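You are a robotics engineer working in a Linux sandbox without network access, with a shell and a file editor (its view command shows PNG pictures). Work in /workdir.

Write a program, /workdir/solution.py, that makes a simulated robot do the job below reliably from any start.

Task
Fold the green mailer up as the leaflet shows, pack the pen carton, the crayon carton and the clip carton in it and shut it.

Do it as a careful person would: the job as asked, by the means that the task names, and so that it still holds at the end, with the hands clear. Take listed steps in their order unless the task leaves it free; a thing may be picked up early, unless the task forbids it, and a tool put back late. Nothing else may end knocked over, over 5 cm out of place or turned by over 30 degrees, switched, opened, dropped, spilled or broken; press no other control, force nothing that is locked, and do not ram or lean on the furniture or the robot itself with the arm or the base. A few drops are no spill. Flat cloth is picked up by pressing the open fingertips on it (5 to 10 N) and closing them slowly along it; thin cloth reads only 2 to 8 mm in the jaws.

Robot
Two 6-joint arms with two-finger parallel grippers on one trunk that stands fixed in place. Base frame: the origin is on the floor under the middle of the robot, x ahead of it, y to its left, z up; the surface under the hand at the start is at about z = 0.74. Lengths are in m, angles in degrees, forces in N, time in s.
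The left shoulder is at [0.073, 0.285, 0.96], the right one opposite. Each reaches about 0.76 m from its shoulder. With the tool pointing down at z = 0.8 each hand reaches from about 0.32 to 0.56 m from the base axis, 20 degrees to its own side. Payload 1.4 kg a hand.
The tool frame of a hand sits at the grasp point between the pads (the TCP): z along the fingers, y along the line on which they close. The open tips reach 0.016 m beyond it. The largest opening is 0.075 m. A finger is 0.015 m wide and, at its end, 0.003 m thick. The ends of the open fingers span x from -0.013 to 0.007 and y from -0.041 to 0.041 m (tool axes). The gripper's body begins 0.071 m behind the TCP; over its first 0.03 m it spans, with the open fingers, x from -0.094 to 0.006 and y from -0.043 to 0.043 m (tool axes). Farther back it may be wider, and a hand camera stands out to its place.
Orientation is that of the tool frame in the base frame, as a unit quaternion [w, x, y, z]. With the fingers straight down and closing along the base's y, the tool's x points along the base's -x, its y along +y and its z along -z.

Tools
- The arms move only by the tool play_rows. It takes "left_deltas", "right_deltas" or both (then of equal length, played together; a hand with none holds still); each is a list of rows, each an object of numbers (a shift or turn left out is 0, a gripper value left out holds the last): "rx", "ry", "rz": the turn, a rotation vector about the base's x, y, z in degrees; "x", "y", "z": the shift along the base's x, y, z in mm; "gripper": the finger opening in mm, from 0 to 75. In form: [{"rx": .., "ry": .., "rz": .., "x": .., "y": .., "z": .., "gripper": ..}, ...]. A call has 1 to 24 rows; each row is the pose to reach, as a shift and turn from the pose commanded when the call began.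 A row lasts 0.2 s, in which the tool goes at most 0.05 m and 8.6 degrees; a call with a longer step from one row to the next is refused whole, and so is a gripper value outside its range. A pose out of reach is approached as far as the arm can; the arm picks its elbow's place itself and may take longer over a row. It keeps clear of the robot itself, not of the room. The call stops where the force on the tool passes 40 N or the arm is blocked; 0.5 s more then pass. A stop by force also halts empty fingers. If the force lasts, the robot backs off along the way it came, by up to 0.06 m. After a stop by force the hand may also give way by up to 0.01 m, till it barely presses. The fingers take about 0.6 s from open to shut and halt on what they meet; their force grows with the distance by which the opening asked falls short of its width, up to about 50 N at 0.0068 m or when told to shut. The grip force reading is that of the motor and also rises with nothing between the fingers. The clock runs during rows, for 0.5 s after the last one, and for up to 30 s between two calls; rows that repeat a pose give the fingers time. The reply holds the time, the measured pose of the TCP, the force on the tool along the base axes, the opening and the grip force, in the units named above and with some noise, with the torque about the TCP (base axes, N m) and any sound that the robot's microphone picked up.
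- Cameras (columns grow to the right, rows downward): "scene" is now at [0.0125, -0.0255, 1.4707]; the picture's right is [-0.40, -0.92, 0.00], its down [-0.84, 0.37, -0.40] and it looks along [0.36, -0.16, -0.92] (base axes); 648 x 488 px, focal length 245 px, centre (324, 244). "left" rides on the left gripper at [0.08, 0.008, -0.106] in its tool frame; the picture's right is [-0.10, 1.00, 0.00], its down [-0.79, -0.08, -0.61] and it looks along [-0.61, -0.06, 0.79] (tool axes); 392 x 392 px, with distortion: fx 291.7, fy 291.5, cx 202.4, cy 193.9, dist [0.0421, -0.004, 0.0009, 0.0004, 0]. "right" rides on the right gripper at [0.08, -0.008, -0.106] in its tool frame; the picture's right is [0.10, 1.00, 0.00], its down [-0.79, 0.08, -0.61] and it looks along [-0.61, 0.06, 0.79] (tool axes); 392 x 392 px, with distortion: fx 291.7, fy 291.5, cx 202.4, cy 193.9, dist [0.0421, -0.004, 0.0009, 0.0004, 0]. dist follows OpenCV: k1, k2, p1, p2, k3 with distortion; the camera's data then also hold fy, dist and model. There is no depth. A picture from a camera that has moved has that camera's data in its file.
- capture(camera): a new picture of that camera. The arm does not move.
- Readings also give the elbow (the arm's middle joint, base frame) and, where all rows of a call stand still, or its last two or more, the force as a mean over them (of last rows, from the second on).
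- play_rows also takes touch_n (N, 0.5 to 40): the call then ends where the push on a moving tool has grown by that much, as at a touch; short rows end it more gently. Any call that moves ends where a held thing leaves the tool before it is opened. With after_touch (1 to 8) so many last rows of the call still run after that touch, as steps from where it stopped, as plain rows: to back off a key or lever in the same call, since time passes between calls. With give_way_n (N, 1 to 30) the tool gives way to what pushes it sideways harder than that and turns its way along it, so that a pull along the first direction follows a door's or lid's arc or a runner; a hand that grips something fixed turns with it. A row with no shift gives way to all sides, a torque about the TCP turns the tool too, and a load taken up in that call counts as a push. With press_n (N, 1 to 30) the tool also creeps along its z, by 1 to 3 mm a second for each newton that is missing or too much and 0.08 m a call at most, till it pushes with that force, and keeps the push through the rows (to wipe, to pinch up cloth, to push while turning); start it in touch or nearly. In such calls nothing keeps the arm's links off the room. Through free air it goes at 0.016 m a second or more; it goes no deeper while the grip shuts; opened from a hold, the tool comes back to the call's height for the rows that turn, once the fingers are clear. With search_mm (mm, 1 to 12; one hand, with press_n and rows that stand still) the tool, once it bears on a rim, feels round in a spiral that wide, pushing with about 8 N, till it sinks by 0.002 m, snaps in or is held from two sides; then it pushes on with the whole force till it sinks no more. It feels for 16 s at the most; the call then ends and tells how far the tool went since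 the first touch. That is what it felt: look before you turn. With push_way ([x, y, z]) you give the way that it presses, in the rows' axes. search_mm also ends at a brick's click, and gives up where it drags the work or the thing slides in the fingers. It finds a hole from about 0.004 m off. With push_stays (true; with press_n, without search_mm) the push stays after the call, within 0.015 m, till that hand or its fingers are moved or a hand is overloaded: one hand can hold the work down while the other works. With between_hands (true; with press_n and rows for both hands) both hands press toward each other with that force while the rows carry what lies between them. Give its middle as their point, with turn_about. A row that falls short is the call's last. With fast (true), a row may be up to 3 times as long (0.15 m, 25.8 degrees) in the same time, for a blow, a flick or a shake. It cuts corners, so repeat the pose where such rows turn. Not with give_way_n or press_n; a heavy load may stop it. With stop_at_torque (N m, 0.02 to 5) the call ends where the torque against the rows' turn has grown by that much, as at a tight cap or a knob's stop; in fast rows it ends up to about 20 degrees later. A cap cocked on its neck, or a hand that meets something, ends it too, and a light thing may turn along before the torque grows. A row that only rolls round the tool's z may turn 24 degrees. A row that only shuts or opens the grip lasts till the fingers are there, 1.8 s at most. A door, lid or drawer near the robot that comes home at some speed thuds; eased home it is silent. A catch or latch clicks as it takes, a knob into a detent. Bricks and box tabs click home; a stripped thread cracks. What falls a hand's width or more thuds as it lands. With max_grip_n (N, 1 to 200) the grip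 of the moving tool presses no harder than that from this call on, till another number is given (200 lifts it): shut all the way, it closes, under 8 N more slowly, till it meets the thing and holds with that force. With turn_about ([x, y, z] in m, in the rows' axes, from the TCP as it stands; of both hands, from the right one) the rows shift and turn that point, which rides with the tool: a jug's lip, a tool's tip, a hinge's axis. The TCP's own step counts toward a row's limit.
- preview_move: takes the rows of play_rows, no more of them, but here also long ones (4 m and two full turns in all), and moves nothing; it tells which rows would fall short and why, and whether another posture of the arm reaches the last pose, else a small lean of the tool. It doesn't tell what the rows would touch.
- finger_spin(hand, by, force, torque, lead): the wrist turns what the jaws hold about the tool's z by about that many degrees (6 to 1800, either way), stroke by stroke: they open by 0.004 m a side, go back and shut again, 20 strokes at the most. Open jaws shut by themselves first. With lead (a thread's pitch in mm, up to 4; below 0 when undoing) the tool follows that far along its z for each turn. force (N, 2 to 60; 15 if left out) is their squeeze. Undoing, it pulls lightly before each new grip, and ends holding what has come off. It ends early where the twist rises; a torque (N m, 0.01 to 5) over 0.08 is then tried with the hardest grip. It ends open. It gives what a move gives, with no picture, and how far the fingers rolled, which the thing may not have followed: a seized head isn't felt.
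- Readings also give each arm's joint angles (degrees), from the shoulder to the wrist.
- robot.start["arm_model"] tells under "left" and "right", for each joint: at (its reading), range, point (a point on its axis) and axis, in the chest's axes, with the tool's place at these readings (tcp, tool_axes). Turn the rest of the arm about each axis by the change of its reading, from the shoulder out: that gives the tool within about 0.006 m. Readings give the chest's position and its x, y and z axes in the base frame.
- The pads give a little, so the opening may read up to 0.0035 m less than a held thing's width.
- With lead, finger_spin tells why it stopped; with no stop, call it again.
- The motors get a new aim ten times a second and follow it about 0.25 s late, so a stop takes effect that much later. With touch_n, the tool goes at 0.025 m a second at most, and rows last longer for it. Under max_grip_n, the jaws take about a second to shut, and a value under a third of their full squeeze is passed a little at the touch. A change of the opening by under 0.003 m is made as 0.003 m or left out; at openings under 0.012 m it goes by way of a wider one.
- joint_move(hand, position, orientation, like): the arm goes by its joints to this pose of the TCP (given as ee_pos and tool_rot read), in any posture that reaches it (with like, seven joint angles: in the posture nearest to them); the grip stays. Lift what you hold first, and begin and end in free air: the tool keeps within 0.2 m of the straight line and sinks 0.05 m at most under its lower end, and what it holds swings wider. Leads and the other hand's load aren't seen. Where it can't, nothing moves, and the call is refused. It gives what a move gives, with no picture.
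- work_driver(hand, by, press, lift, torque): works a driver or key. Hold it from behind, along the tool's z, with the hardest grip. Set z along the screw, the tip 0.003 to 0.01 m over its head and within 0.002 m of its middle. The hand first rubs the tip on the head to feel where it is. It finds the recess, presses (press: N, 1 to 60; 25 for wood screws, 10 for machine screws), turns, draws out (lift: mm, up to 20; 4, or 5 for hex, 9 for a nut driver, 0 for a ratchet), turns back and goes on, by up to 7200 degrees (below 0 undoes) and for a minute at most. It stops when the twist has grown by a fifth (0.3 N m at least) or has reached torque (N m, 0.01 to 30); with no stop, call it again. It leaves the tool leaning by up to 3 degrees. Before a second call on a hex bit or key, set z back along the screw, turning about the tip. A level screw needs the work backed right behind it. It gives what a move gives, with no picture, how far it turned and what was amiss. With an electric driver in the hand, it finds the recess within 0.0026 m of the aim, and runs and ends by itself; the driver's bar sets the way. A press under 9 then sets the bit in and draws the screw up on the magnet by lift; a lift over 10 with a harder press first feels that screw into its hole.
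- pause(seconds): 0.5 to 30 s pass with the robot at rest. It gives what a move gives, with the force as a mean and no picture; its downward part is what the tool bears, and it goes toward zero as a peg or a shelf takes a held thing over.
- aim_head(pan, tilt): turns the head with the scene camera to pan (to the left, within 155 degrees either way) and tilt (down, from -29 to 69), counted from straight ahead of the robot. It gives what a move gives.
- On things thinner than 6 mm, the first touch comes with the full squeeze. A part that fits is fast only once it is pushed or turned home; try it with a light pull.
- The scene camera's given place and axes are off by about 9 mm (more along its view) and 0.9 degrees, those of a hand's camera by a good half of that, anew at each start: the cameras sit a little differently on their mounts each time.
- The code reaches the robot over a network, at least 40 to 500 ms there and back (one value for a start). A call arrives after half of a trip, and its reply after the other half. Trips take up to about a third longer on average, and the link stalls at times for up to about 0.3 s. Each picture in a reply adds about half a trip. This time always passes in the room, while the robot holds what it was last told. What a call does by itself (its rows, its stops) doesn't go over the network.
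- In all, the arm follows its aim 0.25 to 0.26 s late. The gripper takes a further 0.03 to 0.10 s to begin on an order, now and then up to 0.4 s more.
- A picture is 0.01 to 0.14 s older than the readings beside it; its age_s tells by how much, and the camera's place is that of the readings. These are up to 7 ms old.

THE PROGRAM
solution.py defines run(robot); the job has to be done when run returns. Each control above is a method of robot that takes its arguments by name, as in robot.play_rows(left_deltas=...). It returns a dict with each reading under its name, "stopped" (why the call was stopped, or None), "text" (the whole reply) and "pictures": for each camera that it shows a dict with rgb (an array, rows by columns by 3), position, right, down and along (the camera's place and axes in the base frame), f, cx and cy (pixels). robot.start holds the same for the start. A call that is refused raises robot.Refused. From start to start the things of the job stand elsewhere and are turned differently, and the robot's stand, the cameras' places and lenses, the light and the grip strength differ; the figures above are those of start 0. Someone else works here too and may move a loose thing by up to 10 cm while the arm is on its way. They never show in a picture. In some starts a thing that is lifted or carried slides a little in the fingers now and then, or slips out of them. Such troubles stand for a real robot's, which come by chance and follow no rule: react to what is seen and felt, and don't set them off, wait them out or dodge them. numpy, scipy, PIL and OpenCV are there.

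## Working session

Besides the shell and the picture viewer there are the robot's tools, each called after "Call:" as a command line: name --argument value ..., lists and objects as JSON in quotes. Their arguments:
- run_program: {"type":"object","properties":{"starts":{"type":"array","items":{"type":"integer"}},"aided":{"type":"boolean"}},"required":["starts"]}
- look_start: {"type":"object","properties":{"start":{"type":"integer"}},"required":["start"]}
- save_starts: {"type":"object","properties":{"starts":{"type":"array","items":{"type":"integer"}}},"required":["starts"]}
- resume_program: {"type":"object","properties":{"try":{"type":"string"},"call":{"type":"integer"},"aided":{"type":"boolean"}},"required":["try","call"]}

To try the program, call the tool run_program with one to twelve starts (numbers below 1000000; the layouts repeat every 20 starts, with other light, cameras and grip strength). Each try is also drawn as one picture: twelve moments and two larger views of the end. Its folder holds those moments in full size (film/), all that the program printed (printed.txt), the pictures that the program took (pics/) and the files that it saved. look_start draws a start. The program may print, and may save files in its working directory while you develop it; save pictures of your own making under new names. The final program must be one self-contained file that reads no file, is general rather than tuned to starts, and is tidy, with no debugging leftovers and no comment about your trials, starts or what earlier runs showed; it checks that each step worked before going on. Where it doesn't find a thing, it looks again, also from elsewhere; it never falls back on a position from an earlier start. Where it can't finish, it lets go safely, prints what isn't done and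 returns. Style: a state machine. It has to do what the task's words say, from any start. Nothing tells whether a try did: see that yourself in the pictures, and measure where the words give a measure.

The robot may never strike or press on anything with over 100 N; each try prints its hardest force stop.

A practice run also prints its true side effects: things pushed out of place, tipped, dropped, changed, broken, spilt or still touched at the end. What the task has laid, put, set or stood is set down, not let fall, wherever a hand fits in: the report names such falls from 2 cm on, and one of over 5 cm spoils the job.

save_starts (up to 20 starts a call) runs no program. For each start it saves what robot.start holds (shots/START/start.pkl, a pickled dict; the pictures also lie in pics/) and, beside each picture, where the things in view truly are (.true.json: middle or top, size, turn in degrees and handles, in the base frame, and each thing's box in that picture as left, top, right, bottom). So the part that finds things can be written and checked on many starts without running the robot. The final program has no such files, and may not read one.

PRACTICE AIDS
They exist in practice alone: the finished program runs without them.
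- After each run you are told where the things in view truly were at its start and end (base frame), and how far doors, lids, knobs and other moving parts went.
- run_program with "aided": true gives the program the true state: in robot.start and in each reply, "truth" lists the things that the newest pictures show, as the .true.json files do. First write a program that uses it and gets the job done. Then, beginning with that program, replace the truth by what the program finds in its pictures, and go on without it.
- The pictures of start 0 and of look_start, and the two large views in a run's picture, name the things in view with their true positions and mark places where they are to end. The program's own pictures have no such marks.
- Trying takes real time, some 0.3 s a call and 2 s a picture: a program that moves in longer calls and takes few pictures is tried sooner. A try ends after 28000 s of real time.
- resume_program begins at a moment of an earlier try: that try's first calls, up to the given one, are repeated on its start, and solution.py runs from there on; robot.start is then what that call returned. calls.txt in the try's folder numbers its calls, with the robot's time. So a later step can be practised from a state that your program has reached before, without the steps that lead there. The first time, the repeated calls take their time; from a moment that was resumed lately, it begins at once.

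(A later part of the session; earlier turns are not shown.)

```bash
cd /workdir; cat src/h_pack.py src/i_lid.py
```

```text
    # -- the cartons

    def place_of(self, carton):
        """A carton's middle and its heading in degrees, in the mailer's frame."""
        return self.hands.local(carton.centre), np.degrees(carton.heading - self.sight.pose[2])

    def pile(self):
        """Height of what lies in the mailer."""
        return BOARD + sum(CARTONS[name][2] for name in self.packed)

    def seek(self, name):
        """Find a carton on the table with the scene camera, or else with the hands' cameras; or None."""
        self.hands.swing(**{hand: self.stood_back(hand) for hand in HANDS})
        self.look()
        carton = find_carton(self.picture('scene'), name)
        for x, out, *tilt in ((330, 330, 0, 10, 0), (440, 330, 0, 15, 20), (380, 430, 0, 15, -15), (280, 280, 0, 0, 30)):
            if carton is None:
                self.hands.swing(**{hand: self.over_table(hand, x, out, 210, *tilt) for hand in HANDS})
                carton = find_carton(self.picture('left'), name) or find_carton(self.picture('right'), name)
        return carton

    def from_above(self, hand, tip, yaws, tilts, grip, room=True):
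        """The first of these ways to reach down to a point that the arm can take, clear of the mailer."""
        away = unit((tip - self.hands.local(shoulder(hand))) * (1, 1, 0))
        edges = self.hands.local(self.sight.shape().edges()[0])
        for tilt, inward in tilts:
            for yaw in yaws:
                goal = Goal(tip, aim(yaw, tilt * away[0], tilt * away[1] - SIDE[hand] * inward), grip)
                try:
                    elbow = min(self.hands.posture(hand, g, leeway=1)[2] for g in (goal, goal.shifted(100 * UP)))
                except Trouble:
                    continue
                in_the_way = (np.abs((edges - tip) @ goal.axes)[:, :2] < (105, 42 + grip / 2)).all(1).any()
                if elbow > np.radians(38) and not (room and in_the_way):
                    return goal
        return None

    def grasp_for(self, hand, carton):
        """The fingers astride of a carton's width, or None where they cannot get there."""
        if carton.on_edge():
            return None
        middle, heading = self.place_of(carton)
        yaw = (heading - PACKING_YAW[hand] + 90) % 180 - 90 + PACKING_YAW[hand]
        return self.from_above(hand, middle * (1, 1, 0) + 4 * UP, (yaw, yaw + 180), ((0, 0), (4, 0), (8, 0)), 75)

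    def slide(self, hand, down, shift):
        """Slide a carton by a fingertip on it."""
        self.hands.move(**{hand: down.shifted(10 * UP)})
        self.hands.move(**{hand: [down, down.shifted(0, force=-3 * UP)]}, speed=25)
        self.hands.move(**{hand: down.shifted(shift, force=1.5 * unit(shift) - 3 * UP)}, speed=60)
        self.note('drawn', hand, 0, ('scene',))
        self.lift(hand)

    def draw_near(self, hand, carton):
        """Slide a carton to where it can be gripped, or topple it if it stands on edge."""
        middle, heading = self.place_of(carton)
        foot = self.hands.local(shoulder(hand)) * (1, 1, 0) + middle[2] * UP
        end = mirrored(hand, middle[0], max(SIDE[hand] * middle[1], 285), middle[2])
        end = foot + unit(end - foot) * np.clip(np.linalg.norm(end - foot), 260, 470)
        along, across = spin(UP * np.radians(heading)).T[:2]
        if carton.on_edge():
            end = middle + across * 50 * np.sign(across @ (mirrored(hand, 0, 320, 0) - middle))
        lead = carton.size[0] / 2 - 25 if abs(along @ unit(end - middle)) > 0.8 else 0
        spot = middle + along * lead * np.sign(along @ (end - middle)) + carton.size[2] / 2 * UP
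        down = self.from_above(hand, spot, (0, PACKING_YAW[hand], -PACKING_YAW[hand]),
                               [(tilt, inward) for inward in (0, 15, 30) for tilt in (0, 10, 20, 30, 40, 50)], 0)
        if down is None:
            raise Trouble('a carton lies out of reach')
        self.hands.swing(**{hand: down.shifted(100 * UP)})
        self.slide(hand, down, end - middle)

    def look_down(self, hand, goal):
        """A picture of what a hand would grip at this goal, from over it."""
        self.hands.move(**{hand: goal.shifted(110 * UP + 20 * goal.axes[:, 0], 75)})
        return self.picture(hand)

    def require_carton(self, hand, width):
        if abs(self.hands.opening(hand) - width + 1.5) > 6:
            raise Trouble('the carton is not between the fingers')

    def pick_up(self, hand, grasp, width):
        self.hands.move(**{hand: [grasp.shifted(60 * UP), grasp.shifted(20 * UP)]})
        self.hands.move(**{hand: grasp}, speed=30)
        self.hands.move(**{hand: [grasp.shifted(0, 0)] * 6}, options={'max_grip_n': 22})
        self.note('gripped', hand, 0, ('scene',))
        self.require_carton(hand, width)
        self.hands.carrying = hand

    def into_mailer(self, hand, u, v, z):
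        goal = self.from_above(hand, vec(u, v, z), [PACKING_YAW[hand]], ((0, 0), (4, 0), (8, 0), (14, 0)), 0, room=False)
        if goal is None:
            raise Trouble('the mailer stands out of reach')
        return goal

    def put_in(self, hand, grasp, width):
        """Carry the carton low to the mailer's side, then over the wall and down onto what lies there."""
        down = self.into_mailer(hand, 2, 0, self.pile() + np.clip(self.hands.tip(hand)[2], 2, 8))
        beside = Goal(mirrored(hand, -25, 235, 32), down.axes, 0)
        self.hands.move(**{hand: [grasp.shifted(6 * UP, 0), grasp.shifted(28 * UP, 0)]}, speed=60)
        outward = mirrored(hand, 0, max(300 - abs(grasp.tip[1]), 0), 28)
        self.hands.swing(**{hand: [grasp.shifted(outward, 0), beside.shifted(mirrored(hand, 0, 60, 0)), beside]})
        self.require_carton(hand, width)
        self.note('beside', hand, 0, (hand,))
        self.hands.move(**{hand: [beside.shifted(72 * UP), Goal((2, 0, 104), down.axes, 0), down.shifted(14 * UP)]}, speed=90)
        self.require_carton(hand, width)
        self.hands.carrying = None
        self.hands.move(**{hand: down.shifted(0, force=-2 * UP)}, speed=25)
        self.note('down', hand, 0, ('scene',))
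        self.hands.move(**{hand: [down.shifted(0, width + 16)] * 4}, options={'max_grip_n': 200})
        self.hands.move(**{hand: [down.shifted(height * UP, width + 16) for height in (25, 90)]}, speed=70)

    def set_down(self, hand):
        """Lower what may still be in the fingers onto what lies under it."""
        self.hands.carrying, tip = None, self.hands.tip(hand)
        if self.hands.opening(hand) > 10:
            level = self.pile() if (np.abs(tip[:2]) < (45, 60)).all() else 75 if (np.abs(tip[:2]) < (80, 140)).all() else 0
            self.hands.move(**{hand: Goal((*tip[:2], level + 6), self.hands.tool(hand)[1], 0)}, speed=25)

    def settle(self, hand, name):
        """See if the carton lies in the mailer, and slide it clear of where the lid's flaps go."""
        top = self.pile() + CARTONS[name][2]
        for nudges_left in (2, 1, 0):
            view = self.look_down(hand, self.into_mailer(hand, 0, 0, 4))
            spots = self.hands.local(view.meet(np.argwhere(carton_colour(view, name))[:, ::-1], TABLE_Z + top))[:, :2]
            spots = spots[(np.abs(spots) < (70, 120)).all(1)]
            if len(spots) < 400:
                break
            ends = np.percentile(spots, (0.5, 99.5), axis=0)
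            print('  inside', name, len(spots), ends.ravel())  # DEV
            if (np.abs(ends - (4, 0)) < (48, 86)).all() or not nudges_left:
                self.packed.append(name)
                break
            middle = ends.mean(0)
            down = self.into_mailer(hand, *np.clip(middle, (-24, -20), (24, 20)), top)
            self.hands.move(**{hand: down.shifted((110 - top) * UP)})
            self.slide(hand, down, vec(2 - middle[0], -middle[1], 0))
        self.hands.move(**{hand: Goal(mirrored(hand, -25, 235, 120), self.hands.planned(hand).axes, 75)})

    def pack(self, name):
        """One attempt to get this carton onto the pile in the mailer."""
        carton = self.seek(name)
        if carton is None or (np.abs(self.place_of(carton)[0][:2]) < (85, 110)).all():
            self.hands.swing(left=self.stood_back('left'), right=self.into_mailer('right', -25, -235, 120))
            self.settle('right', name)
            if name not in self.packed:
                raise Trouble(f'the {name} carton is not to be seen')
            return
        hand = 'left' if self.place_of(carton)[0][1] > 0 else 'right'
        grasp = self.grasp_for(hand, carton)
        print('  carton', name, carton.centre, np.degrees(carton.heading), carton.size, grasp is None)  # DEV
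        if grasp is None:
            self.draw_near(hand, carton)
            return
        self.hands.swing(**{hand: grasp.shifted(110 * UP)})
        carton = find_carton(self.look_down(hand, grasp), name)
        print('  close', carton and carton.centre, carton and np.degrees(carton.heading))  # DEV
        grasp = carton and self.grasp_for(hand, carton)
        if grasp is not None:
            self.pick_up(hand, grasp, carton.size[1])
            self.put_in(hand, grasp, carton.size[1])
            self.settle(hand, name)

    # -- the lid

    @staticmethod
    def on_lid(hand, lid, grip, force=(0, 0, 0), out=74, off=0.0):
        """The fingers, from the side, astride of the lid; the rear pad is `off` mm behind it."""
        p, _ = ride('lid', {'back wall': 90, 'lid': lid}, mirrored(hand, 190, out, -off), np.eye(3))
        return Goal(p, turn(0, -lid, 0) @ lean(hand, -84, 0, 58), grip, -SIDE[hand], force)

    def grip_lid(self, hand):
        stand = self.angle('lid')
        self.approach(**{hand: self.on_lid(hand, stand, 60, out=190, off=24)})
        self.hands.move(**{hand: self.on_lid(hand, stand, 60, out=80, off=24)}, speed=80)
        self.hands.move(**{hand: [self.on_lid(hand, stand, 16, out=80, off=5), self.on_lid(hand, stand, 0, out=80)]}, speed=30)
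        self.carry(hand, self.on_lid(hand, -12, 0, out=80), (382, -35, 0))
        self.hands.move(**{hand: self.on_lid(hand, -12, 0, -6 * UP, 80)}, speed=40)
        self.note('gripped', hand, 0, ('scene',))
        self.require_card(hand, 'lid')
        self.look({'lid': -9}, spread=3)

    @staticmethod
    def on_tuck(lid, tuck, force=0.0, radius=52, off=0.0):
        """The right hand's fingertips on the tuck flap's outer face, their slanted edges toward it."""
        p, R = ride('tuck flap', {'back wall': 90, 'lid': lid, 'tuck flap': tuck}, (239.3 + radius, -22, -off), np.eye(3))
        p[2] = max(p[2], 84)
        return Goal(p, lean('right', 0, blend(lid + tuck, (70, 12), (135, 30), (170, 34))[0], 5), 50, 0, force * R[:, 2])

    @staticmethod
    def round_tuck(lid, tuck, grip, out=65, off=0.0, force=0.0, radius=36):
        """The right hand's fingers, from the side, astride of the tuck flap."""
        p, R = ride('tuck flap', {'back wall': 90, 'lid': lid, 'tuck flap': tuck}, (239.3 + radius, -out, -off), np.eye(3))
        return Goal(p, turn(0, -min(lid + tuck, 88), 0) @ lean('right', -86, 0, 58), grip, 1, force * R[:, 2])

    def bend_tuck(self, lid=-12):
        """Grip the tuck flap and roll it forward; the outer finger alone pushes it the last part of the way."""
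        start = self.sight.angles['tuck flap']
        self.hands.swing(right=self.round_tuck(lid, start, 50, 130, 22))
        self.hands.move(right=self.round_tuck(lid, start, 50, off=22), speed=80)
        self.hands.move(right=[self.round_tuck(lid, start, 14, off=5), self.round_tuck(lid, start, 0)], speed=30)
        self.hands.move(right=[self.round_tuck(lid, tuck, 0, force=1) for tuck in (20, 40, 60, 80, 100)])
        self.note('rolled', 'right', 1, ('scene',))
        self.hands.move(right=[self.round_tuck(lid, 56, 0), self.round_tuck(lid, 50, 30, off=12),
                               self.round_tuck(lid, 50, 30, 130, 12)], speed=80)
        self.look({'tuck flap': 48}, {'tuck flap': 20})
        self.require('tuck flap', 35)

    def press_tuck(self, lid=-8):
        """Push the tuck flap down past square, so that it keeps a good bend."""
        start = self.angle('tuck flap')
        above = self.on_tuck(lid, start, off=25)
        self.hands.swing(right=above.shifted(vec(0, -125, 0)))
        self.hands.move(right=above)
        self.sweep('right', lambda a, extra: self.on_tuck(lid, a, blend(a, (start, 0), (95, 4.5))[0] + extra), start, 122)
        self.hands.move(right=[self.on_tuck(lid, 95, 2), self.on_tuck(lid, 66, off=25),
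                               self.on_tuck(lid, 66, off=25).shifted(vec(-20, -140, 10))], speed=80)
        self.look({'tuck flap': 65}, {'tuck flap': start}, hands=['right'])
        self.require('tuck flap', 56)

    def pinch_wing(self, hand, lid=-8, grip=13):
        """Push a wing round and pinch it toward the lid."""
        wing, grasp = f'{hand} lid wing', self.hands.planned(OTHER[hand])
        start, axes = self.angle(wing), self.on_lid(hand, lid, 0).axes

        def push(angle, force=0.0, off=0.0):
            radius = blend(angle, (100, 50), (145, 40))[0]
            p, R = ride(wing, {'back wall': 90, 'lid': lid, wing: angle}, mirrored(hand, 194, 92 + radius, -3 - off), np.eye(3))
            return Goal(p, axes, blend(angle, (20, 0), (75, 72), (110, 72), (145, 56))[0], SIDE[hand], force * R[:, 2])
        behind = push(start, off=28)
        self.hands.swing(**{hand: behind.shifted(mirrored(hand, 0, 60, 30))})
        self.hands.move(**{hand: behind}, speed=80)
        self.hands.move(**{hand: push(start)}, speed=60)
        self.braced(hand, [push(a, 2.5) for a in np.linspace(start, max(start, 90), 7)[1:]], grasp, 70)
        self.note('in', hand, SIDE[hand], ('scene',))
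        self.braced(hand, [push(a, 2.5) for a in (110, 130, 145)], grasp, 70)
        self.note('round', hand, SIDE[hand], ('scene',))
        self.hands.move(**{hand: [self.on_lid(hand, lid, 28, mirrored(hand, 0, -1, 0), 60),
                                  self.on_lid(hand, lid, grip, out=60)], OTHER[hand]: [grasp] * 2}, speed=30)
        self.hands.move(**{hand: [self.on_lid(hand, lid, grip, out=60)] * 2})
        self.note('pinched', hand, 0, ('scene',))
        self.hands.move(**{hand: [self.on_lid(hand, lid, 20, out=66), self.on_lid(hand, lid, 44, out=76, off=3),
                                  self.on_lid(hand, lid, 50, out=105, off=8)]}, speed=25)
        self.hands.move(**{hand: self.on_lid(hand, lid, 50, out=170, off=8)})

    def fold_wing(self, hand):
        """Crease a wing till it stands square to the lid, which the other hand holds."""
        wing = f'{hand} lid wing'
        for grip in (13, 10, 8):
            if self.angle(wing) < 83:
                self.pinch_wing(hand, grip=grip)
                self.look(*({wing: angle} for angle in (92, 55, 15)), hands=[hand])
        self.require(wing, 83)

    def grip_tuck(self):
        lid, tuck = self.angle('lid'), self.angle('tuck flap')
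        self.hands.swing(right=self.round_tuck(lid, tuck, 44, 130, 20))
        self.hands.move(right=self.round_tuck(lid, tuck, 44, off=20), speed=80)
        self.hands.move(right=[self.round_tuck(lid, tuck, 14, off=5), self.round_tuck(lid, tuck, 0)], speed=30)
        self.hands.move(right=self.round_tuck(-10, tuck, 0).shifted(0, force=-4 * UP), speed=40)
        self.note('regrip', 'right', 1, ('scene',))
        self.require_card('right', 'tuck flap')

    def leave_lid(self):
        self.hands.move(left=[self.on_lid('left', -12, 0, out=80), self.on_lid('left', -12, 36, out=80, off=15),
                              self.on_lid('left', -12, 36, out=185, off=15)], speed=80)
        self.look()

    def tip_lid(self):
        """Draw the lid forward by the tuck flap, so that it stays leaning over the box, and let go."""
        tuck = self.angle('tuck flap')
        self.hands.move(right=[self.round_tuck(lid, bend, 0).shifted(0, force=(-pull, 0, -down)) for lid, bend, down, pull in (
            (-6, 74, 5, 0.5), (4, 80, 5, 1), (16, 72, 4, 1), (26, 62, 3, 0.5), (32, 56, 3, 0))], speed=40)
        self.note('tipped', 'right', 1, ('scene',))
        self.hands.move(right=[self.round_tuck(16, tuck, 0), self.round_tuck(16, tuck, 30, off=12),
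                               self.round_tuck(16, tuck, 30, 140, 12)], speed=60)

    @staticmethod
    def behind_lid(lid, force=0.0, v=36, off=4.0):
        """The left hand's shut fingers on the lid's outer face."""
        p, R = ride('lid', {'back wall': 90, 'lid': lid}, (197.5, v, -off), np.eye(3))
        way = blend(lid, (0, -0.25, -0.8, -0.52), (45, -0.05, -0.72, -0.7), (90, 0, -0.6, -0.8))
        return Goal(p, pointing(way, np.cross(way, UP)), 0, 0, force * R[:, 2])

    def tuck_in(self):
        """The left hand lowers the lid while the right one curls the tuck flap in behind the front wall."""
        lid, tuck = self.angle('lid'), self.angle('tuck flap')
        self.hands.swing(left=self.behind_lid(lid, v=170, off=30), right=self.on_tuck(lid, tuck, off=60))
        self.hands.move(left=self.behind_lid(lid, off=20), right=self.on_tuck(lid, tuck, off=15), speed=80)
        self.hands.move(left=self.behind_lid(lid, off=10), right=self.on_tuck(lid, tuck), speed=40)
        trim, least = np.zeros(3), min(lid + 7, 48)
        for lid, tuck, push, curl in ((0, 78, 0, 1.4), (20, 92, 0, 2.8), (24, 104, 0, 3.6), (28, 110, 1, 4),
                                      (36, 112, 2.5, 4.4), (44, 112, 3, 4.6), (52, 112, 3.2, 4.4), (61, 112, 3.4, 3.4)):
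            lid = max(lid, least)
            goal = self.on_tuck(min(lid, 56), tuck, curl)
            self.hands.move(left=self.behind_lid(lid, push, off=4 if push else 12), right=goal.shifted(trim, force=goal.force), speed=60)
            self.look({'lid': lid - 2, 'tuck flap': tuck + 3}, spread=5)
            trim[0] = np.clip(trim[0] + 0.5 * (goal.tip - self.hands.tip('right'))[0], -15, 15)
        away = self.on_tuck(56, 112).shifted(vec(-25, 0, 5))
        self.hands.move(right=away, left=self.behind_lid(68, 3.4), speed=40)
        self.hands.move(right=away.shifted(vec(-10, -60, 60)))
        self.look({'lid': 66, 'tuck flap': 104})

    def press_lid(self):
        for lid, tuck in ((80, 96), (92, 88)):
            self.hands.move(left=self.behind_lid(lid, 5), speed=50)
            self.look({'lid': min(lid + 3, 91), 'tuck flap': tuck})
        self.hands.move(left=self.behind_lid(90, off=30), speed=30)
```

```bash
cd /workdir; cat src/j_main.py dev/harness.py dev/mk2.py dev/ed.py dev/full.py
```

```text
    # -- the states; each gives the name of the next

    def state_survey(self):
        self.survey()
        self.calibrate()
        return 'crease walls'

    def state_crease_walls(self):
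        self.unsure = 'back wall', 'front wall', 'right lid wing'
        self.centre(355)
        if self.angle('back wall') < 30:
            self.free_wing()
            self.scoop()
            self.unhold('left')
            if self.angle('front wall') < 12:
                self.crease_front()
            self.lift_back()
        else:
            self.hold('left', -25, -55, (85, 20, 22), 19)
        self.bend_back()
        self.require('front wall', 12)
        return 'front wall'

    def state_front_wall(self):
        self.unsure = 'front wall', 'left front ear', 'right front ear'
        self.centre(385)
        self.flatten_front()
        self.require('front wall', 72)
        return 'ears'

    def state_ears(self):
        self.unsure = ['back wall', 'front wall'] + [f'{hand} {wall} ear' for wall in AHEAD for hand in HANDS]
        self.grip_front()
        self.fold_ear('right', 'front')
        self.leave_front()
        self.look()
        self.fold_ear('left', 'front')
        self.leave_corner('left', 'front')
        self.look()
        pinched = self.angle('left back ear') > 25
        if pinched:
            self.fold_ear('left', 'back')
        else:
            self.grip_back()
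        self.leave_corner('right', 'front', 91)
        self.look({'back wall': 85, 'front wall': 87}, spread=4)
        self.fold_ear('right', 'back')
        if not pinched:
            self.leave_back()
            self.look()
            self.fold_ear('left', 'back')
        self.leave_corner('right', 'back')
        self.look(hands=['right'])
        return 'right side'

    def state_right_side(self):
        self.unsure = ['back wall', 'front wall', 'left back ear'] + [f'right {panel}' for panel in SIDE_WALL]
        self.carry('left', self.on_corner('left', 'back', 76, 0), self.work_place(372))
        grasp = self.on_corner('left', 'back', 76, 0, -10 * UP)
        self.hands.move(left=grasp)
        self.look({'back wall': 82}, spread=4)
        self.raise_side('right', grasp, 252)
        self.hands.move(left=self.on_corner('left', 'back', 85, 0, -10 * UP))
        self.look_at_side('right', {'back wall': 89})
        self.fold_side('right')
        self.latch('right')
        self.look()
        self.leave_corner('left', 'back', 85)
        self.look()
        return 'left side'

    def state_take_rim(self):
        self.grip_rim('right')
        return 'left side'

    def state_left_side(self):
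        self.unsure = [f'left {panel}' for panel in SIDE_WALL]
        grasp = self.on_rim('right', 0, 24, 32, 0, 8)
        self.carry('right', self.on_rim('right', 0, 24, 32), self.work_place(385, -45))
        self.hands.move(right=grasp)
        self.look()
        self.raise_side('left', grasp, 105)
        self.look_at_side('left', {})
        self.fold_side('left')
        self.latch('left')
        self.unsure = ()
        self.look()
        self.sight.loosen((max(362, self.home[0] - 80), np.clip(self.home[1] - 25, -75, 35), 0))
        self.hands.move(**{hand: self.on_rim(hand, 0, 24, 32) for hand in HANDS}, speed=60, rate=15)
        self.look()
        self.hands.move(**{hand: [self.on_rim(hand, 0, 24, 32, 30), self.on_rim(hand, -50, 100, 32, 30)]
                           for hand in HANDS}, speed=60)
        self.inspect()
        return 'pack'

    def state_pack(self):
        for name in CARTONS:
            if name not in self.packed:
                self.pack(name)
                return 'pack'
        self.inspect()
        return 'first flaps'

    def state_first_flaps(self):
        self.unsure = 'lid', 'tuck flap', 'right lid wing', 'left lid wing'
        self.grip_lid('left')
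        if self.angle('tuck flap') < 35:
            self.bend_tuck()
        if self.angle('tuck flap') < 56:
            self.press_tuck()
        self.fold_wing('right')
        self.grip_tuck()
        self.leave_lid()
        return 'last flap'

    def state_take_tuck(self):
        self.grip_tuck()
        self.look({'lid': -8})
        return 'last flap'

    def state_last_flap(self):
        self.fold_wing('left')
        self.hands.swing(left=self.aside('left'))
        self.tip_lid()
        self.inspect({'lid': 6}, {'lid': -10})
        return 'shut'

    def state_shut(self):
        self.tuck_in()
        self.press_lid()
        self.inspect({'lid': 91}, {'lid': 70}, {'lid': 45, 'tuck flap': 66})
        self.require('lid', 87)
        return 'done'

    def state_recover(self):
        """Let go, see how the mailer stands, and go on with the first step that is not done."""
        self.let_go()
        if self.home is None:
            return 'survey'
        self.hands.swing(**{hand: self.aside(hand) for hand in HANDS})
        self.look(hands=HANDS)
        self.inspect(self.sight.scan([self.picture(camera) for camera in ('scene', *HANDS)], self.unsure))
        if not self.locked:
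            if self.angle('back wall') < 50 or self.angle('front wall') < 12:
                return 'crease walls'
            return 'front wall' if self.angle('front wall') < 72 else 'ears'
        if 'left outer wall' not in self.locked:
            return 'take rim'
        if len(self.packed) < len(CARTONS):
            return 'pack'
        if self.angle('lid') >= 87:
            return 'done'
        if self.angle('tuck flap') < 56 or self.angle('right lid wing') < 83:
            return 'first flaps'
        return 'take tuck' if self.angle('left lid wing') < 83 or self.angle('lid') < 0 else 'shut'

    def not_done(self):
        missing = [f'the {hand} side wall is not locked' for hand in HANDS if f'{hand} outer wall' not in self.locked]
        return missing + [f'the {name} carton is not packed' for name in CARTONS if name not in self.packed] + ['the lid is not shut']

    def run(self, state='survey'):
        visits = Counter()
        while state != 'done':
            print('##', state, self.robot.n)  # DEV
            self.ckpt(state)
            visits[state] += 1
            if visits[state] > MOST_VISITS.get(state, 4):
                self.let_go()
                print('Not done: ' + '; '.join(self.not_done()) + '.')
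                return
            try:
                state = getattr(self, 'state_' + state.replace(' ', '_'))()
            except (Trouble, self.robot.Refused) as trouble:
                print(f'Trouble in "{state}": {trouble}')
                self.note_trouble(trouble)  # DEV
                state = 'recover'
        print('The mailer is folded, packed and shut.')
import pickle,builtins
_log=open('log.txt','w')
def print(*a):
    s=' '.join(map(str,a));_log.write(s+'\n');_log.flush()
    if s.startswith(('Trouble','Not done','The mailer is','END')): builtins.print(s[:170])
np.set_printoptions(precision=1,suppress=True,linewidth=170)
class Count:
    def __init__(s,r): s.r=r;s.n=0;s.start=r.start;s.Refused=r.Refused;s.truth={};s.log=[]
    def __getattr__(s,k):
        def f(**kw):
            s.n+=1;r=getattr(s.r,k)(**kw)
            if k=='capture':
                for t in r.get('truth',[]): s.truth[t['name'].replace('green mailer ','')]=t
            elif k!='preview_move':
                s.truth={}
                odd={a:b for a,b in r.items() if a not in s.start and 'allow' not in a and 'mean' not in a and 'pressing' not in a and a not in('truth','stops so far','stopped','text','pictures')}
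                if odd: print('  !!',s.n,str(odd)[:230])
            return r
        return f
AB=lambda n:''.join(w[0] for w in n.split()) if n!='lid' else 'lid'
class Dev(Job):
    states={};shots=[];verbose=True
    def ckpt(s,name):
        d={k:v for k,v in vars(s).items() if k not in('robot','sight','hands')}
        name+='+'*sum(k.rstrip('+')==name for k in s.states)
        s.states[name]=pickle.dumps(dict(n=s.robot.n,sight=vars(s.sight),arms={h:vars(a) for h,a in s.hands.arms.items()},reply=dict(s.hands.reply,pictures=None,truth=None),job=d))
        pickle.dump(s.states,open('states.pkl','wb'))
    def picture(s,c):
        r=s.robot.capture(camera=c);p=r['pictures'][c];j=s.hands.joints()
        s.shots.append(dict(n=s.robot.n,name=c,pic=p,joints=j,truth=r.get('truth'),x=s.sight.x.copy(),cov=s.sight.cov.copy(),mount=s.sight.mount,grip={h:s.hands.opening(h) for h in HANDS}))
        return s.sight.view(c,p,j,s.hands.opening(c) if c in HANDS else 0)
    def note_trouble(s,e):
        import traceback;print('   at',[f.name for f in traceback.extract_tb(e.__traceback__)][1:])
        for c in ('scene','left','right'): s.picture(c)
        print('   ',s.tline());s.troubles=getattr(s,'troubles',0)+1
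        if s.troubles>s.patience: raise KeyboardInterrupt
    patience=4
    def tr(s): return {n:t['now'] for n,t in s.robot.truth.items() if 'now' in t}
    def tline(s):
        b=s.robot.truth.get('green mailer')
        return ' '.join(f'{AB(n)}={a:.0f}' for n,a in sorted(s.tr().items()) if abs(a)>1.5)+(f" @{b['centre'][0]*1000:.0f},{b['centre'][1]*1000:.0f},{b['yaw']+90:.0f}"+(f" tilt{b['tilt']}" if b['tilt'] else '') if b else '')
    def note(s,tag,hand,finger=0,cams=None):
        if not s.verbose: return
        for c in cams or (hand,): s.picture(c)
        T=s.tr();o=' '.join(f'{AB(n)}={a:.0f}' for n,a in sorted(T.items()) if abs(a-s.seen.get(n,0))>2.5);b=s.robot.truth.get('green mailer')
        s.seen=dict(s.seen,**{n:a for n,a in T.items() if abs(a-s.seen.get(n,0))>2.5})
        print('   ',tag,o,f"@{b['centre'][0]*1000:.0f},{b['centre'][1]*1000:.0f},{b['yaw']+90:.0f}"+(f" tilt{b['tilt']}" if b['tilt'] else '') if b else '','|',hand[0],s.hands.tip(hand,finger).round().astype(int),'F',s.felt(hand).round().astype(int),f'g{s.hands.opening(hand):.0f}')
    def felt(s,hand):
        H=s.hands;q=read_joints(H.reply,hand);qc=inverse(hand,*H.arms[hand].cmd,q)[0];p,R,P,A=forward(hand,q)
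        w=1/(JOINT_DRAG*JOINT_STIFFNESS);J=np.cross(A,p+R@TIP-P)
        return H.frame()[1].T@np.linalg.lstsq(J*w[:,None],(qc-q)*JOINT_STIFFNESS*w,rcond=None)[0]
    def look(s,*guesses,**kw):
        import sys
        f=Job.look(s,*guesses,**kw);T=s.tr();E=s.sight.angles;b=s.robot.truth.get('green mailer')
        o=' '.join(f'{AB(n)}={T[n]:.0f}'+(f'~{E[n]:.0f}' if abs(T[n]-E[n])>3.5 else '') for n in sorted(T) if abs(T[n]-E[n])>3.5 or abs(T[n]-s.seen.get(n,0))>2.5)
        s.seen=dict(s.seen,**{n:a for n,a in T.items() if abs(a-s.seen.get(n,0))>2.5});P=s.sight.pose*[1,1,57.3]
        d=P-(b['centre'][0]*1000,b['centre'][1]*1000,b['yaw']+90) if b else P*0
        print(f'  L {sys._getframe(1).f_code.co_name}',o,f'@{P[0]:.0f},{P[1]:.0f},{P[2]:.0f} d{d[0]:.0f},{d[1]:.0f},{d[2]:.0f} {f:.2f}'+(f" tilt{b['tilt']}" if b and b['tilt'] else ''))
        return f
    seen={}
def run(robot):
    r=Count(robot)
    if STATE:
        d=pickle.loads(STATE);r.n=d['n'];r.start=dict(d['reply'],pictures=robot.start.get('pictures'))
        j=Dev.__new__(Dev);j.robot=r;j.sight=Sight.__new__(Sight);vars(j.sight).update(d['sight']);j.hands=Hands(r,j.sight);vars(j).update(d['job'])
        for h in HANDS: vars(j.hands.arms[h]).update(d['arms'][h])
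    else: j=Dev(r)
    try: job(j)
    except Trouble as e:
        import traceback;print('TROUBLE',e,[f.name for f in traceback.extract_tb(e.__traceback__)][3:])
        for c in ('scene','left','right'): j.picture(c)
        print(j.tline())
    except KeyboardInterrupt: print('END of patience')
    finally:
        print('END',r.n,j.tline())
        pickle.dump(j.shots,open('shots.pkl','wb'))

import sys,glob,pickle
a=sys.argv[1:]
src=''.join(open(f).read() for f in sorted(glob.glob('src/*.py'))+['dev/harness.py',f'dev/{a[0]}.py'])
st=None
if len(a)>1:
    run=glob.glob(f'runs/{a[1]}*')[0];st=pickle.load(open(run+'/states.pkl','rb'))[a[2]];print('resume',run.split('/')[1],pickle.loads(st)['n'])
open('solution.py','w').write(src+f'\nSTATE={st!r}\n')
def sub(f,a,b,n=1):
    f='/workdir/src/'+f if '/' not in f else '/workdir/'+f;s=open(f).read()
    assert s.count(a)>=1,(f,'missing',a[:70])
    assert n==0 or s.count(a)==n,(f,s.count(a),a[:70])
    open(f,'w').write(s.replace(a,b))
def fn(f,name,new):
    """replace a method (with its decorator) by new text"""
    import re
    f='/workdir/src/'+f;s=open(f).read()
    m=re.search(r'(    @staticmethod\n)?    def %s\(.*?(?=\n\n    (def |@|# --)|\n*\Z|\n\n\n)'%name,s,re.S);assert m,name
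    open(f,'w').write(s[:m.start()]+new.strip('\n')+s[m.end():])
def job(j):
    j.run()
```

```bash
cd /workdir; cat src/c_sight.py
```

```text
# -------------------------------------------------------------------- seeing

FINGER = vec([8, -1, 18], [8, 5, 18], [0, -1, 18], [8, -1, -62], [8, 30, -62], [-70, -1, -62], [-70, 20, -62])


class View:
    """One picture, with the pose of its camera as last estimated."""

    def __init__(self, name, picture, joints=None, opening=0):
        self.name, self.joints, self.opening = name, joints, opening
        self.rgb = cv2.GaussianBlur(np.asarray(picture['rgb'], np.float32), (0, 0), 0.6)
        self.focal = vec(picture['f'], picture.get('fy', picture['f']))
        self.centre = vec(picture['cx'], picture['cy'])
        self.k1, self.k2 = picture['dist'][:2] if 'dist' in picture else (0, 0)
        axes = np.c_[picture['right'], picture['down'], picture['along']]
        self.given = Rotation.from_matrix(axes).as_matrix(), 1000 * vec(*picture['position'])
        self.R, self.eye = self.given
        self.slack = np.zeros(6)
        r, g, b = self.rgb.transpose(2, 0, 1)
        self.light = (r + g + b) / 3
        self.green = (g - (2 * r + b) / 3) / (r + g + b + 20)

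    def project(self, points):
        local = (points - self.eye) @ self.R
        xy = local[..., :2] / np.maximum(local[..., 2:], 1)
        r2 = np.minimum((xy ** 2).sum(-1, keepdims=True), 3)
        return xy * (1 + self.k1 * r2 + self.k2 * r2 ** 2) * self.focal + self.centre

    def rays(self, pixels):
        bent = xy = (pixels - self.centre) / self.focal
        for _ in range(3):
            r2 = np.minimum((xy ** 2).sum(-1, keepdims=True), 3)
            xy = bent / (1 + self.k1 * r2 + self.k2 * r2 ** 2)
        return np.concatenate([xy, np.ones_like(xy[..., :1])], -1) @ self.R.T

    def meet(self, pixels, height):
        """Where the rays through these pixels come down to this height."""
        rays = self.rays(pixels)
        return self.eye + rays * ((height - self.eye[2]) / np.minimum(rays[..., 2:], -1e-3))

    def inside(self, pixels, margin=0):
        size = vec(*self.light.shape[::-1])
        return ((pixels > margin) & (pixels < size - 1 - margin)).all(-1)

    @staticmethod
    def sample(image, pixels):
        return map_coordinates(image, [pixels[..., 1], pixels[..., 0]], order=1, mode='nearest')


class Sight:
    """Joint estimate of the cameras' and arms' errors and of the mailer's state.

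    The mailer's outline is matched to the pictures. That calibrates the robot
    while the blank lies flat, and afterwards tracks its pose and its creases.
    """
    SCENE, POSE, FOLDS = slice(0, 6), slice(30, 33), slice(33, 33 + len(HINGES))
    JOINTS = {'left': slice(6, 12), 'right': slice(18, 24)}
    MOUNT = {'left': slice(12, 18), 'right': slice(24, 30)}
    SLACK = np.r_[[1.5] * 3, np.radians([0.4] * 3)]
    GREEN = 0.045

    def __init__(self, start):
        arm = np.r_[np.radians([1.2, 3, 3, 3.5, 2, 2.5]), [5] * 3, np.radians([0.5] * 3)]
        spread = np.r_[[8] * 3, np.radians([0.7] * 3), arm, arm, 1, 1, 0.01, [0.05] * len(HINGES)]
        self.x, self.cov = np.zeros(len(spread)), np.diag(spread ** 2)
        self.mount = {}
        for hand in HANDS:
            R_cam, eye = View(hand, start['pictures'][hand]).given
            p, R = read_pose(start, hand)
            self.mount[hand] = R.T @ R_cam, R.T @ (eye - p)

    @property
    def pose(self):
        return self.x[self.POSE]

    @property
    def angles(self):
        return dict(zip(HINGES, self.x[self.FOLDS]))

    def shape(self):
        return Shape(self.pose, self.angles)

    def offsets(self, hand):
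        return self.x[self.JOINTS[hand]]

    def reset(self, index, value, spread):
        self.x[index] = value
        self.cov[index, :] = self.cov[:, index] = 0
        self.cov[index, index] = spread ** 2

    def expect(self, angles, spread):
        for name, angle in angles.items():
            self.reset(self.FOLDS.start + HINGES.index(name), angle, spread)

    def loosen(self, pose):
        for i, spread in enumerate((15, 15, 0.1)):
            self.reset(self.POSE.start + i, pose[i], spread)

    def view(self, name, picture, joints, opening):
        """A View, with the joint angles that belong to a hand camera's given pose."""
        view = View(name, picture, dict(joints), opening)
        if name in HANDS:
            R = view.given[0] @ self.mount[name][0].T
            view.joints[name] = inverse(name, view.given[1] - R @ self.mount[name][1], R, joints[name])[0]
        self.place(view)
        view.mask = self.hidden(view)
        return view

    def place(self, view):
        """Set the view's camera pose; return its twists by state and by slack."""
        twists = np.zeros((len(self.x), 6))
        if view.name == 'scene':
            e = self.x[self.SCENE]
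            view.R, view.eye = spin(e[3:]) @ view.given[0], view.given[1] + e[:3]
            twists[self.SCENE] = np.vstack([twist_along(np.eye(3)), twist_about(np.eye(3), view.eye)])
            return twists, np.zeros((6, 6))
        hand, e = view.name, self.x[self.MOUNT[view.name]]
        p, R, points, axes = forward(hand, view.joints[hand] + self.offsets(hand))
        p, R = p + view.slack[:3], spin(view.slack[3:]) @ R
        view.R, view.eye = R @ spin(e[3:]) @ self.mount[hand][0], p + R @ (self.mount[hand][1] + e[:3])
        view.tool = p, R
        twists[self.JOINTS[hand]] = twist_about(axes, points)
        twists[self.MOUNT[hand]] = np.vstack([twist_along(R.T), twist_about(R.T, view.eye)])
        return twists, np.vstack([twist_along(np.eye(3)), twist_about(np.eye(3), p)])

    def hidden(self, view):
        """Mask of the pixels in which the arms may stand."""
        mask = np.zeros(view.light.shape, np.uint8)
        for hand in HANDS:
            p, R, joints, _ = forward(hand, view.joints[hand] + self.offsets(hand))
            if hand == view.name:
                for side in (-1, 1):
                    finger = (FINGER + (0, view.opening / 2, 0)) * (1, side, 1)
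                    cv2.fillConvexPoly(mask, cv2.convexHull(np.int32(view.project(p + finger @ R.T))), 1)
                mask[int(view.project(p + R @ vec(6, 0, -60))[1]):] = 1
                continue
            links = [(joints[1], joints[2], 55), (joints[2], joints[3], 50), (joints[3], joints[4], 45),
                     (joints[4], p + R @ vec(-44, 0, -85), 52), (p + R @ vec(-30, 0, -60), p, 22),
                     (p + R @ vec(0, 0, -100), p + R @ vec(80, 0, -106), 18)]
            for a, b, radius in links:
                for point in np.linspace(a, b, 14):
                    depth = (point - view.eye) @ view.R[:, 2]
                    if depth > 60:
                        at = np.clip(view.project(point), -2000, 2000).astype(int)
                        cv2.circle(mask, tuple(at.tolist()), int(view.focal[0] * radius / depth), 1, -1)
        return mask

    # -- matching the outline

    def match(self, view, shape, reach):
        """Look for the mailer's edges within `reach` mm of where the shape puts them.

        An edge shows as a step from green to the ground, or, where green lies
        behind it, as the light line of the cut board. Gives, per edge point in
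        view: its panel, the miss in px (nan if none is found), and the miss's
        gradient by a twist of that point.
        """
        points, out, normal = shape.edges()
        pixels, sight_line = view.project(points), points - view.eye
        depth = sight_line @ view.R[:, 2]
        tangent = unit(view.project(points + np.cross(normal, out)) - pixels)
        across = tangent @ vec([0, 1], [-1, 0])
        slope = np.stack([((view.project(points + e) - pixels) * across).sum(1) for e in np.eye(3)], 1)
        sign = np.sign((slope * out).sum(1))[:, None]
        across, slope = across * sign, slope * sign
        lean = (slope * normal).sum(1)
        rim = np.abs(lean) * BOARD / 2

        def covered(index, px):
            return shape.hit(view.eye, view.rays(pixels[index] + px[index, None] * across[index]))[0] >= 0
        keep = np.flatnonzero(view.inside(pixels, 5) & (depth > 60))
        keep = keep[view.mask[pixels[keep, 1].astype(int), pixels[keep, 0].astype(int)] == 0]
        keep = keep[covered(keep, -rim - 2)]
        near, far = covered(keep, rim + 1.5), covered(keep, rim + 4)
        cut = keep[near & far & EDGE_CUT[keep] & ((unit(sight_line) * out).sum(1)[keep] < -0.4) & (out[keep, 2] > 0.2)]
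        cut = cut[shape.hit(view.eye, unit(sight_line[cut]))[1] > np.linalg.norm(sight_line[cut], axis=1) - 4]
        keep = np.r_[keep[~near & ~far], cut]
        if not len(keep):
            return np.zeros(0, int), np.zeros(0), np.zeros((0, 6))
        is_cut, rim = np.isin(keep, cut)[:, None], rim[keep]
        limit = np.clip(reach * view.focal[0] / depth[keep], 2, 40)
        steps = np.arange(-np.ceil(limit.max()) - 1, limit.max() + 1.5, 0.5)
        line = pixels[keep, None] + steps[None, :, None] * across[keep, None]

        def along(image, shift):
            return view.sample(image, line + np.reshape(shift, (-1, 1, 1)) * across[keep, None])
        red = view.rgb[..., 0]
        step = (along(view.light, rim + 0.6) - along(view.light, rim - 0.6))
        ridge = ((along(red, -0.6 * rim) + along(red, 0.6 * rim)) / 2
                 - np.maximum(along(red, -rim - 1.6), along(red, rim + 1.6)))
        strength = np.where(is_cut, ridge, step)
        plausible = ((along(view.green, -rim - 2) > self.GREEN) & ((along(view.green, rim + 2) > self.GREEN) == is_cut)
                     & (np.abs(steps) <= limit[:, None]) & view.inside(line, 3))
        best = np.clip(np.argmax(strength * plausible, 1), 1, len(steps) - 2)
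        rows = np.arange(len(keep))
        a, b, c = (strength[rows, best + k] for k in (-1, 0, 1))
        found = plausible[rows, best] & (b > 5) & (b >= a) & (b >= c)
        miss = steps[best] + 0.25 * (a - c) / np.minimum(a - 2 * b + c, -1e-6)
        return EDGE_PANEL[keep], np.where(found, miss, np.nan), np.hstack([slope, np.cross(points, slope)])[keep]

    def fit(self, views, reaches=(20, 14, 10, 7, 5, 4, 3, 3)):
        """Update the estimate from these views; gives the share of outline that fits."""
        n, prior = len(self.x), self.x.copy()
        weight = np.zeros((n + 6 * len(views),) * 2)
        weight[:n, :n] = np.linalg.inv(self.cov)
        weight[n:, n:] = np.diag(np.tile(self.SLACK, len(views)) ** -2)
        for view in views:
            self.place(view)
            view.mask = self.hidden(view)
        for reach in reaches:
            shape = self.shape()
            pose_twists, fold_twists = shape.twists()
            H = weight.copy()
            g = weight @ np.r_[prior - self.x, -np.ravel([v.slack for v in views])]
            self.fitting, self.sought = np.zeros((2, len(NAMES)))
            for k, view in enumerate(views):
                twists, slack_twists = self.place(view)
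                panel, miss, wrench = self.match(view, shape, reach)
                scale = np.maximum(np.linalg.norm(wrench[:, :3], axis=1) * reach / 4, 0.4)
                self.sought += np.bincount(panel, minlength=len(NAMES))
                self.fitting += np.bincount(panel, np.abs(miss) < 2 * scale, len(NAMES))
                w = np.nan_to_num(1 / (1 + (miss / scale) ** 2) / (2 * scale) ** 2)
                J = np.zeros((len(miss), len(H)))
                J[:, :n] = -wrench @ twists.T
                J[:, n + 6 * k:n + 6 * k + 6] = -wrench @ slack_twists.T
                J[:, self.POSE] = wrench @ pose_twists.T
                J[:, self.FOLDS] = wrench @ fold_twists.T * CARRIERS[panel]
                H += J.T @ (J * w[:, None])
                g += J.T @ (w * np.nan_to_num(miss))
            step = np.linalg.solve(H, g)
            self.x += step[:n]
            for k, view in enumerate(views):
                view.slack += step[n + 6 * k:n + 6 * k + 6]
        self.cov = np.linalg.inv(H)[:n, :n]
        for view in views:
            self.place(view)
        return self.fitting.sum() / max(self.sought.sum(), 30)

    def best_fit(self, views, guesses, spread):
        """Fit from each guess of hinge angles, and keep the one that explains the views best."""
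        before, results = (self.x, self.cov), []
        for guess in guesses:
            self.x, self.cov = before[0].copy(), before[1].copy()
            for view in views:
                view.slack = np.zeros(6)
            self.expect(guess, spread)
            share = self.fit(views)
            results.append((1.6 * self.fitting.sum() - 0.6 * self.sought.sum(), share, self.x, self.cov))
        _, share, self.x, self.cov = max(results, key=lambda result: result[0])
        return share

    def track(self, views, guesses, spread):
        """Follow the mailer to where the views show it, the first being the scene's.

        If it is not where it was, search the table. If that fails too, the estimate stays.
        """
        self.loosen(self.pose.copy())
        before = self.x.copy(), self.cov.copy()
        share = self.best_fit(views, guesses, spread)
        if share < 0.55:
            near = share, self.x, self.cov
            self.x, self.cov = before[0].copy(), before[1].copy()
            self.expect(guesses[0], spread)
            unmoved = 0, self.x.copy(), self.cov.copy()
            self.place(views[0])
            self.loosen(self.search(views[0], self.pose[2] + np.radians(np.arange(-36, 37, 6)))[1])
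            share = self.best_fit(views, guesses, spread)
            if share < max(0.5, near[0] + 0.1):
                share, self.x, self.cov = near if near[0] > 0.35 else unmoved
        return share

    def scan(self, views, hinges):
        """Guess the angles of these hinges one after the other, without relying on their estimates."""
        self.loosen(self.pose.copy())
        x, cov, guess = self.x.copy(), self.cov.copy(), {}
        for hinge in hinges:
            self.best_fit(views, [{**guess, hinge: angle} for angle in range(-32 if 'ear' in hinge else -10, 105, 22)], 8)
            guess[hinge] = self.angles[hinge]
            self.x, self.cov = x.copy(), cov.copy()
        return guess

    def search(self, view, yaws, cell=4.0):
        """Coarse pose of the mailer, by laying its outline over the table's green."""
        xs, ys = np.meshgrid(np.arange(-100, 1000, cell), np.arange(-700, 700, cell), indexing='ij')
        grid = np.stack([xs, ys, np.full_like(xs, TABLE_Z)], -1)
        pixels = view.project(grid)
        light, green = view.sample(view.light, pixels), view.sample(view.green, pixels) > self.GREEN
        seen = view.inside(pixels) & (view.sample(view.mask, pixels) == 0)
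        bare = ~green & (light > 0.6 * np.percentile(light[seen], 85))
        evidence = np.float32(seen * (green * 1.0 - bare))
        rays, pad, best = grid.reshape(-1, 3) - view.eye, 60, (-np.inf, None)
        for yaw in yaws:
            cover = Shape((*self.pose[:2], yaw), self.angles).hit(view.eye, rays)[0] >= 0
            score = cv2.matchTemplate(np.pad(evidence, pad), np.float32(cover.reshape(xs.shape)), cv2.TM_CCORR)
            shift = (vec(*np.unravel_index(score.argmax(), score.shape)) - pad) * cell
            best = max(best, (score.max() / cover.sum(), vec(*self.pose[:2] + shift, yaw)), key=lambda b: b[0])
        return best

    def fit_fingertips(self, hand, views, opening):
        """Correct a hand camera's mount by where its own fingertips show."""
        view = views[0]
        image = np.median([v.rgb[..., 1] for v in views], 0)
        self.place(view)
        tips = np.array([view.tool[0] + view.tool[1] @ vec(5, s * (opening / 2 + 1.5), 16) for s in (-1, 1)])
        seen = [find_fingertip(image, guess) for guess in view.project(tips)]
        if any(pixel is None for pixel in seen):
            return False
        prior, part = self.x.copy(), self.MOUNT[hand]
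        for _ in range(3):
            twists = self.place(view)[0][part]
            J = np.zeros((4, len(self.x)))
            for i, tw in enumerate(twists):
                moved = tips - 1e-3 * (tw[:3] + np.cross(tw[3:], tips))
                J[:, part.start + i] = (view.project(moved) - view.project(tips)).ravel() / 1e-3
            miss = (seen - view.project(tips)).ravel() + J @ (self.x - prior)
            gain = self.cov @ J.T @ np.linalg.inv(J @ self.cov @ J.T + 0.6 ** 2 * np.eye(4))
            self.x = prior + gain @ miss
        self.cov -= gain @ J @ self.cov
        return True


def find_fingertip(image, guess, half=34):
    """The upper end of the dark finger near a guessed pixel, or None."""
    x0, y0 = np.round(guess).astype(int) - half
    window = cv2.resize(np.float32(image[y0:y0 + 2 * half + 12, x0:x0 + 2 * half]), None, fx=4, fy=4)
    ground, finger = np.median(window[:half * 2]), np.percentile(window, 4)
    _, labels, stats, _ = cv2.connectedComponentsWithStats(np.uint8(window < (ground + finger) / 2))
    rooted = [i for i in np.unique(labels[-1]) if i and stats[i, cv2.CC_STAT_TOP] > 0]
    if not rooted or ground - finger < 15:
        return None
    rows, cols = np.nonzero(labels == max(rooted, key=lambda i: stats[i, cv2.CC_STAT_AREA]))
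    top = rows < rows.min() + 8
    return vec(x0, y0) + (vec(cols[top].mean(), rows.min()) + 0.5) / 4 - 0.5


CARTONS = {'pen': (150, 45, 16), 'crayon': (95, 52, 16), 'clip': (62, 40, 18)}
CARTON_HUES = {'pen': (233, 14), 'crayon': (22, 9), 'clip': (0, 11)}


def carton_colour(view, name):
    """Mask of the pixels in this carton's colour, with the table's tint taken out."""
    pale = view.rgb.min(2)
    white = np.median(view.rgb[(pale >= np.percentile(pale, 70)) & (pale <= np.percentile(pale, 92))], 0) + 1
    hue, saturation, value = cv2.split(cv2.cvtColor(np.float32(view.rgb * white.mean() / white), cv2.COLOR_RGB2HSV))
    middle, width = CARTON_HUES[name]
    mask = np.uint8((np.abs((hue - middle + 180) % 360 - 180) < width) & (saturation > 0.4) & (value > 32))
    return cv2.morphologyEx(mask, cv2.MORPH_OPEN, np.ones((3, 3))) if view.name in HANDS else mask


class Carton:
    """A carton that lies on a face: its middle, the heading of its length, and its size as it lies."""

    def __init__(self, centre, heading, size):
        self.centre, self.heading, self.size = centre, heading, vec(*size)

    def on_edge(self):
        return self.size[2] > self.size[1]

    def corners(self):
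        signs = np.array([(i, j, k) for i in (-1, 1) for j in (-1, 1) for k in (-1, 1)])
        return self.centre + (signs * self.size / 2) @ spin(UP * self.heading).T


def fit_carton(view, pixels, size, level):
    """Lay a box of this size over the hull of these pixels; gives the Carton and its misfit in mm."""
    height = TABLE_Z + level + size[2] / 2
    ground = view.meet(pixels, height)[:, :2]
    (x, y), (a, b), angle = cv2.minAreaRect(np.float32(ground))
    heading = np.radians(angle + 90 * (b > a))
    turns = np.arange(24) * np.pi / 12
    along = np.diff(view.project(vec([x, y, height], [x + np.cos(heading), y + np.sin(heading), height])), axis=0)[0]
    turns += np.arctan2(along[1], along[0])
    ways = np.c_[np.cos(turns), np.sin(turns)]
    ends = pixels[np.argmax(pixels @ ways.T, 0)]
    open_to_view = view.inside(ends + 2 * ways, 1) & (view.sample(view.mask, ends + 2 * ways) == 0)
    if open_to_view.sum() < 15:
        return None, np.inf
    ways, extent = ways[open_to_view], (ends * ways).sum(1)[open_to_view]
    mm = np.linalg.norm(vec(x, y, height) - view.eye) / view.focal[0]

    def misses(p):
        outline = view.project(Carton(vec(p[0], p[1], height), p[2], size).corners())
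        return np.r_[(outline @ ways.T).max(0) - extent - p[3], 2 * (p[3] - 0.8)]
    best = least_squares(misses, [x, y, heading, 0.8], loss='soft_l1', x_scale=[1, 1, 0.02, 0.3])
    return Carton(vec(*best.x[:2], height), best.x[2], size), mm * np.sqrt(np.mean(best.fun ** 2))


def find_carton(view, name, level=0):
    """The carton of this name, lying this high over the table, or None."""
    length, width, height = CARTONS[name]
    rows, cols = np.nonzero(carton_colour(view, name))
    pixels = np.c_[cols, rows].astype(float)
    ground = view.meet(pixels, TABLE_Z + level + height / 2)[:, :2]
    near = (np.abs(ground - (480, 0)) < (400, 750)).all(1)
    pixels, cells = pixels[near], np.int32((ground[near] - (80, -750)) / 4)
    plan = np.zeros((201, 376), np.uint8)
    plan[cells[:, 0], cells[:, 1]] = 1
    labels = cv2.connectedComponents(cv2.dilate(plan, np.ones((9, 9))))[1][cells[:, 0], cells[:, 1]]
    best, least = None, 3.5
    for label in np.flatnonzero(np.bincount(labels) >= 25):
        for size, doubt in (((length, width, height), 0), ((length, height, width), 1)):
            carton, misfit = fit_carton(view, pixels[labels == label], size, level)
            if misfit + doubt < least:
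                best, least = carton, misfit + doubt
    view.misfit = least  # DEV
    return best
```

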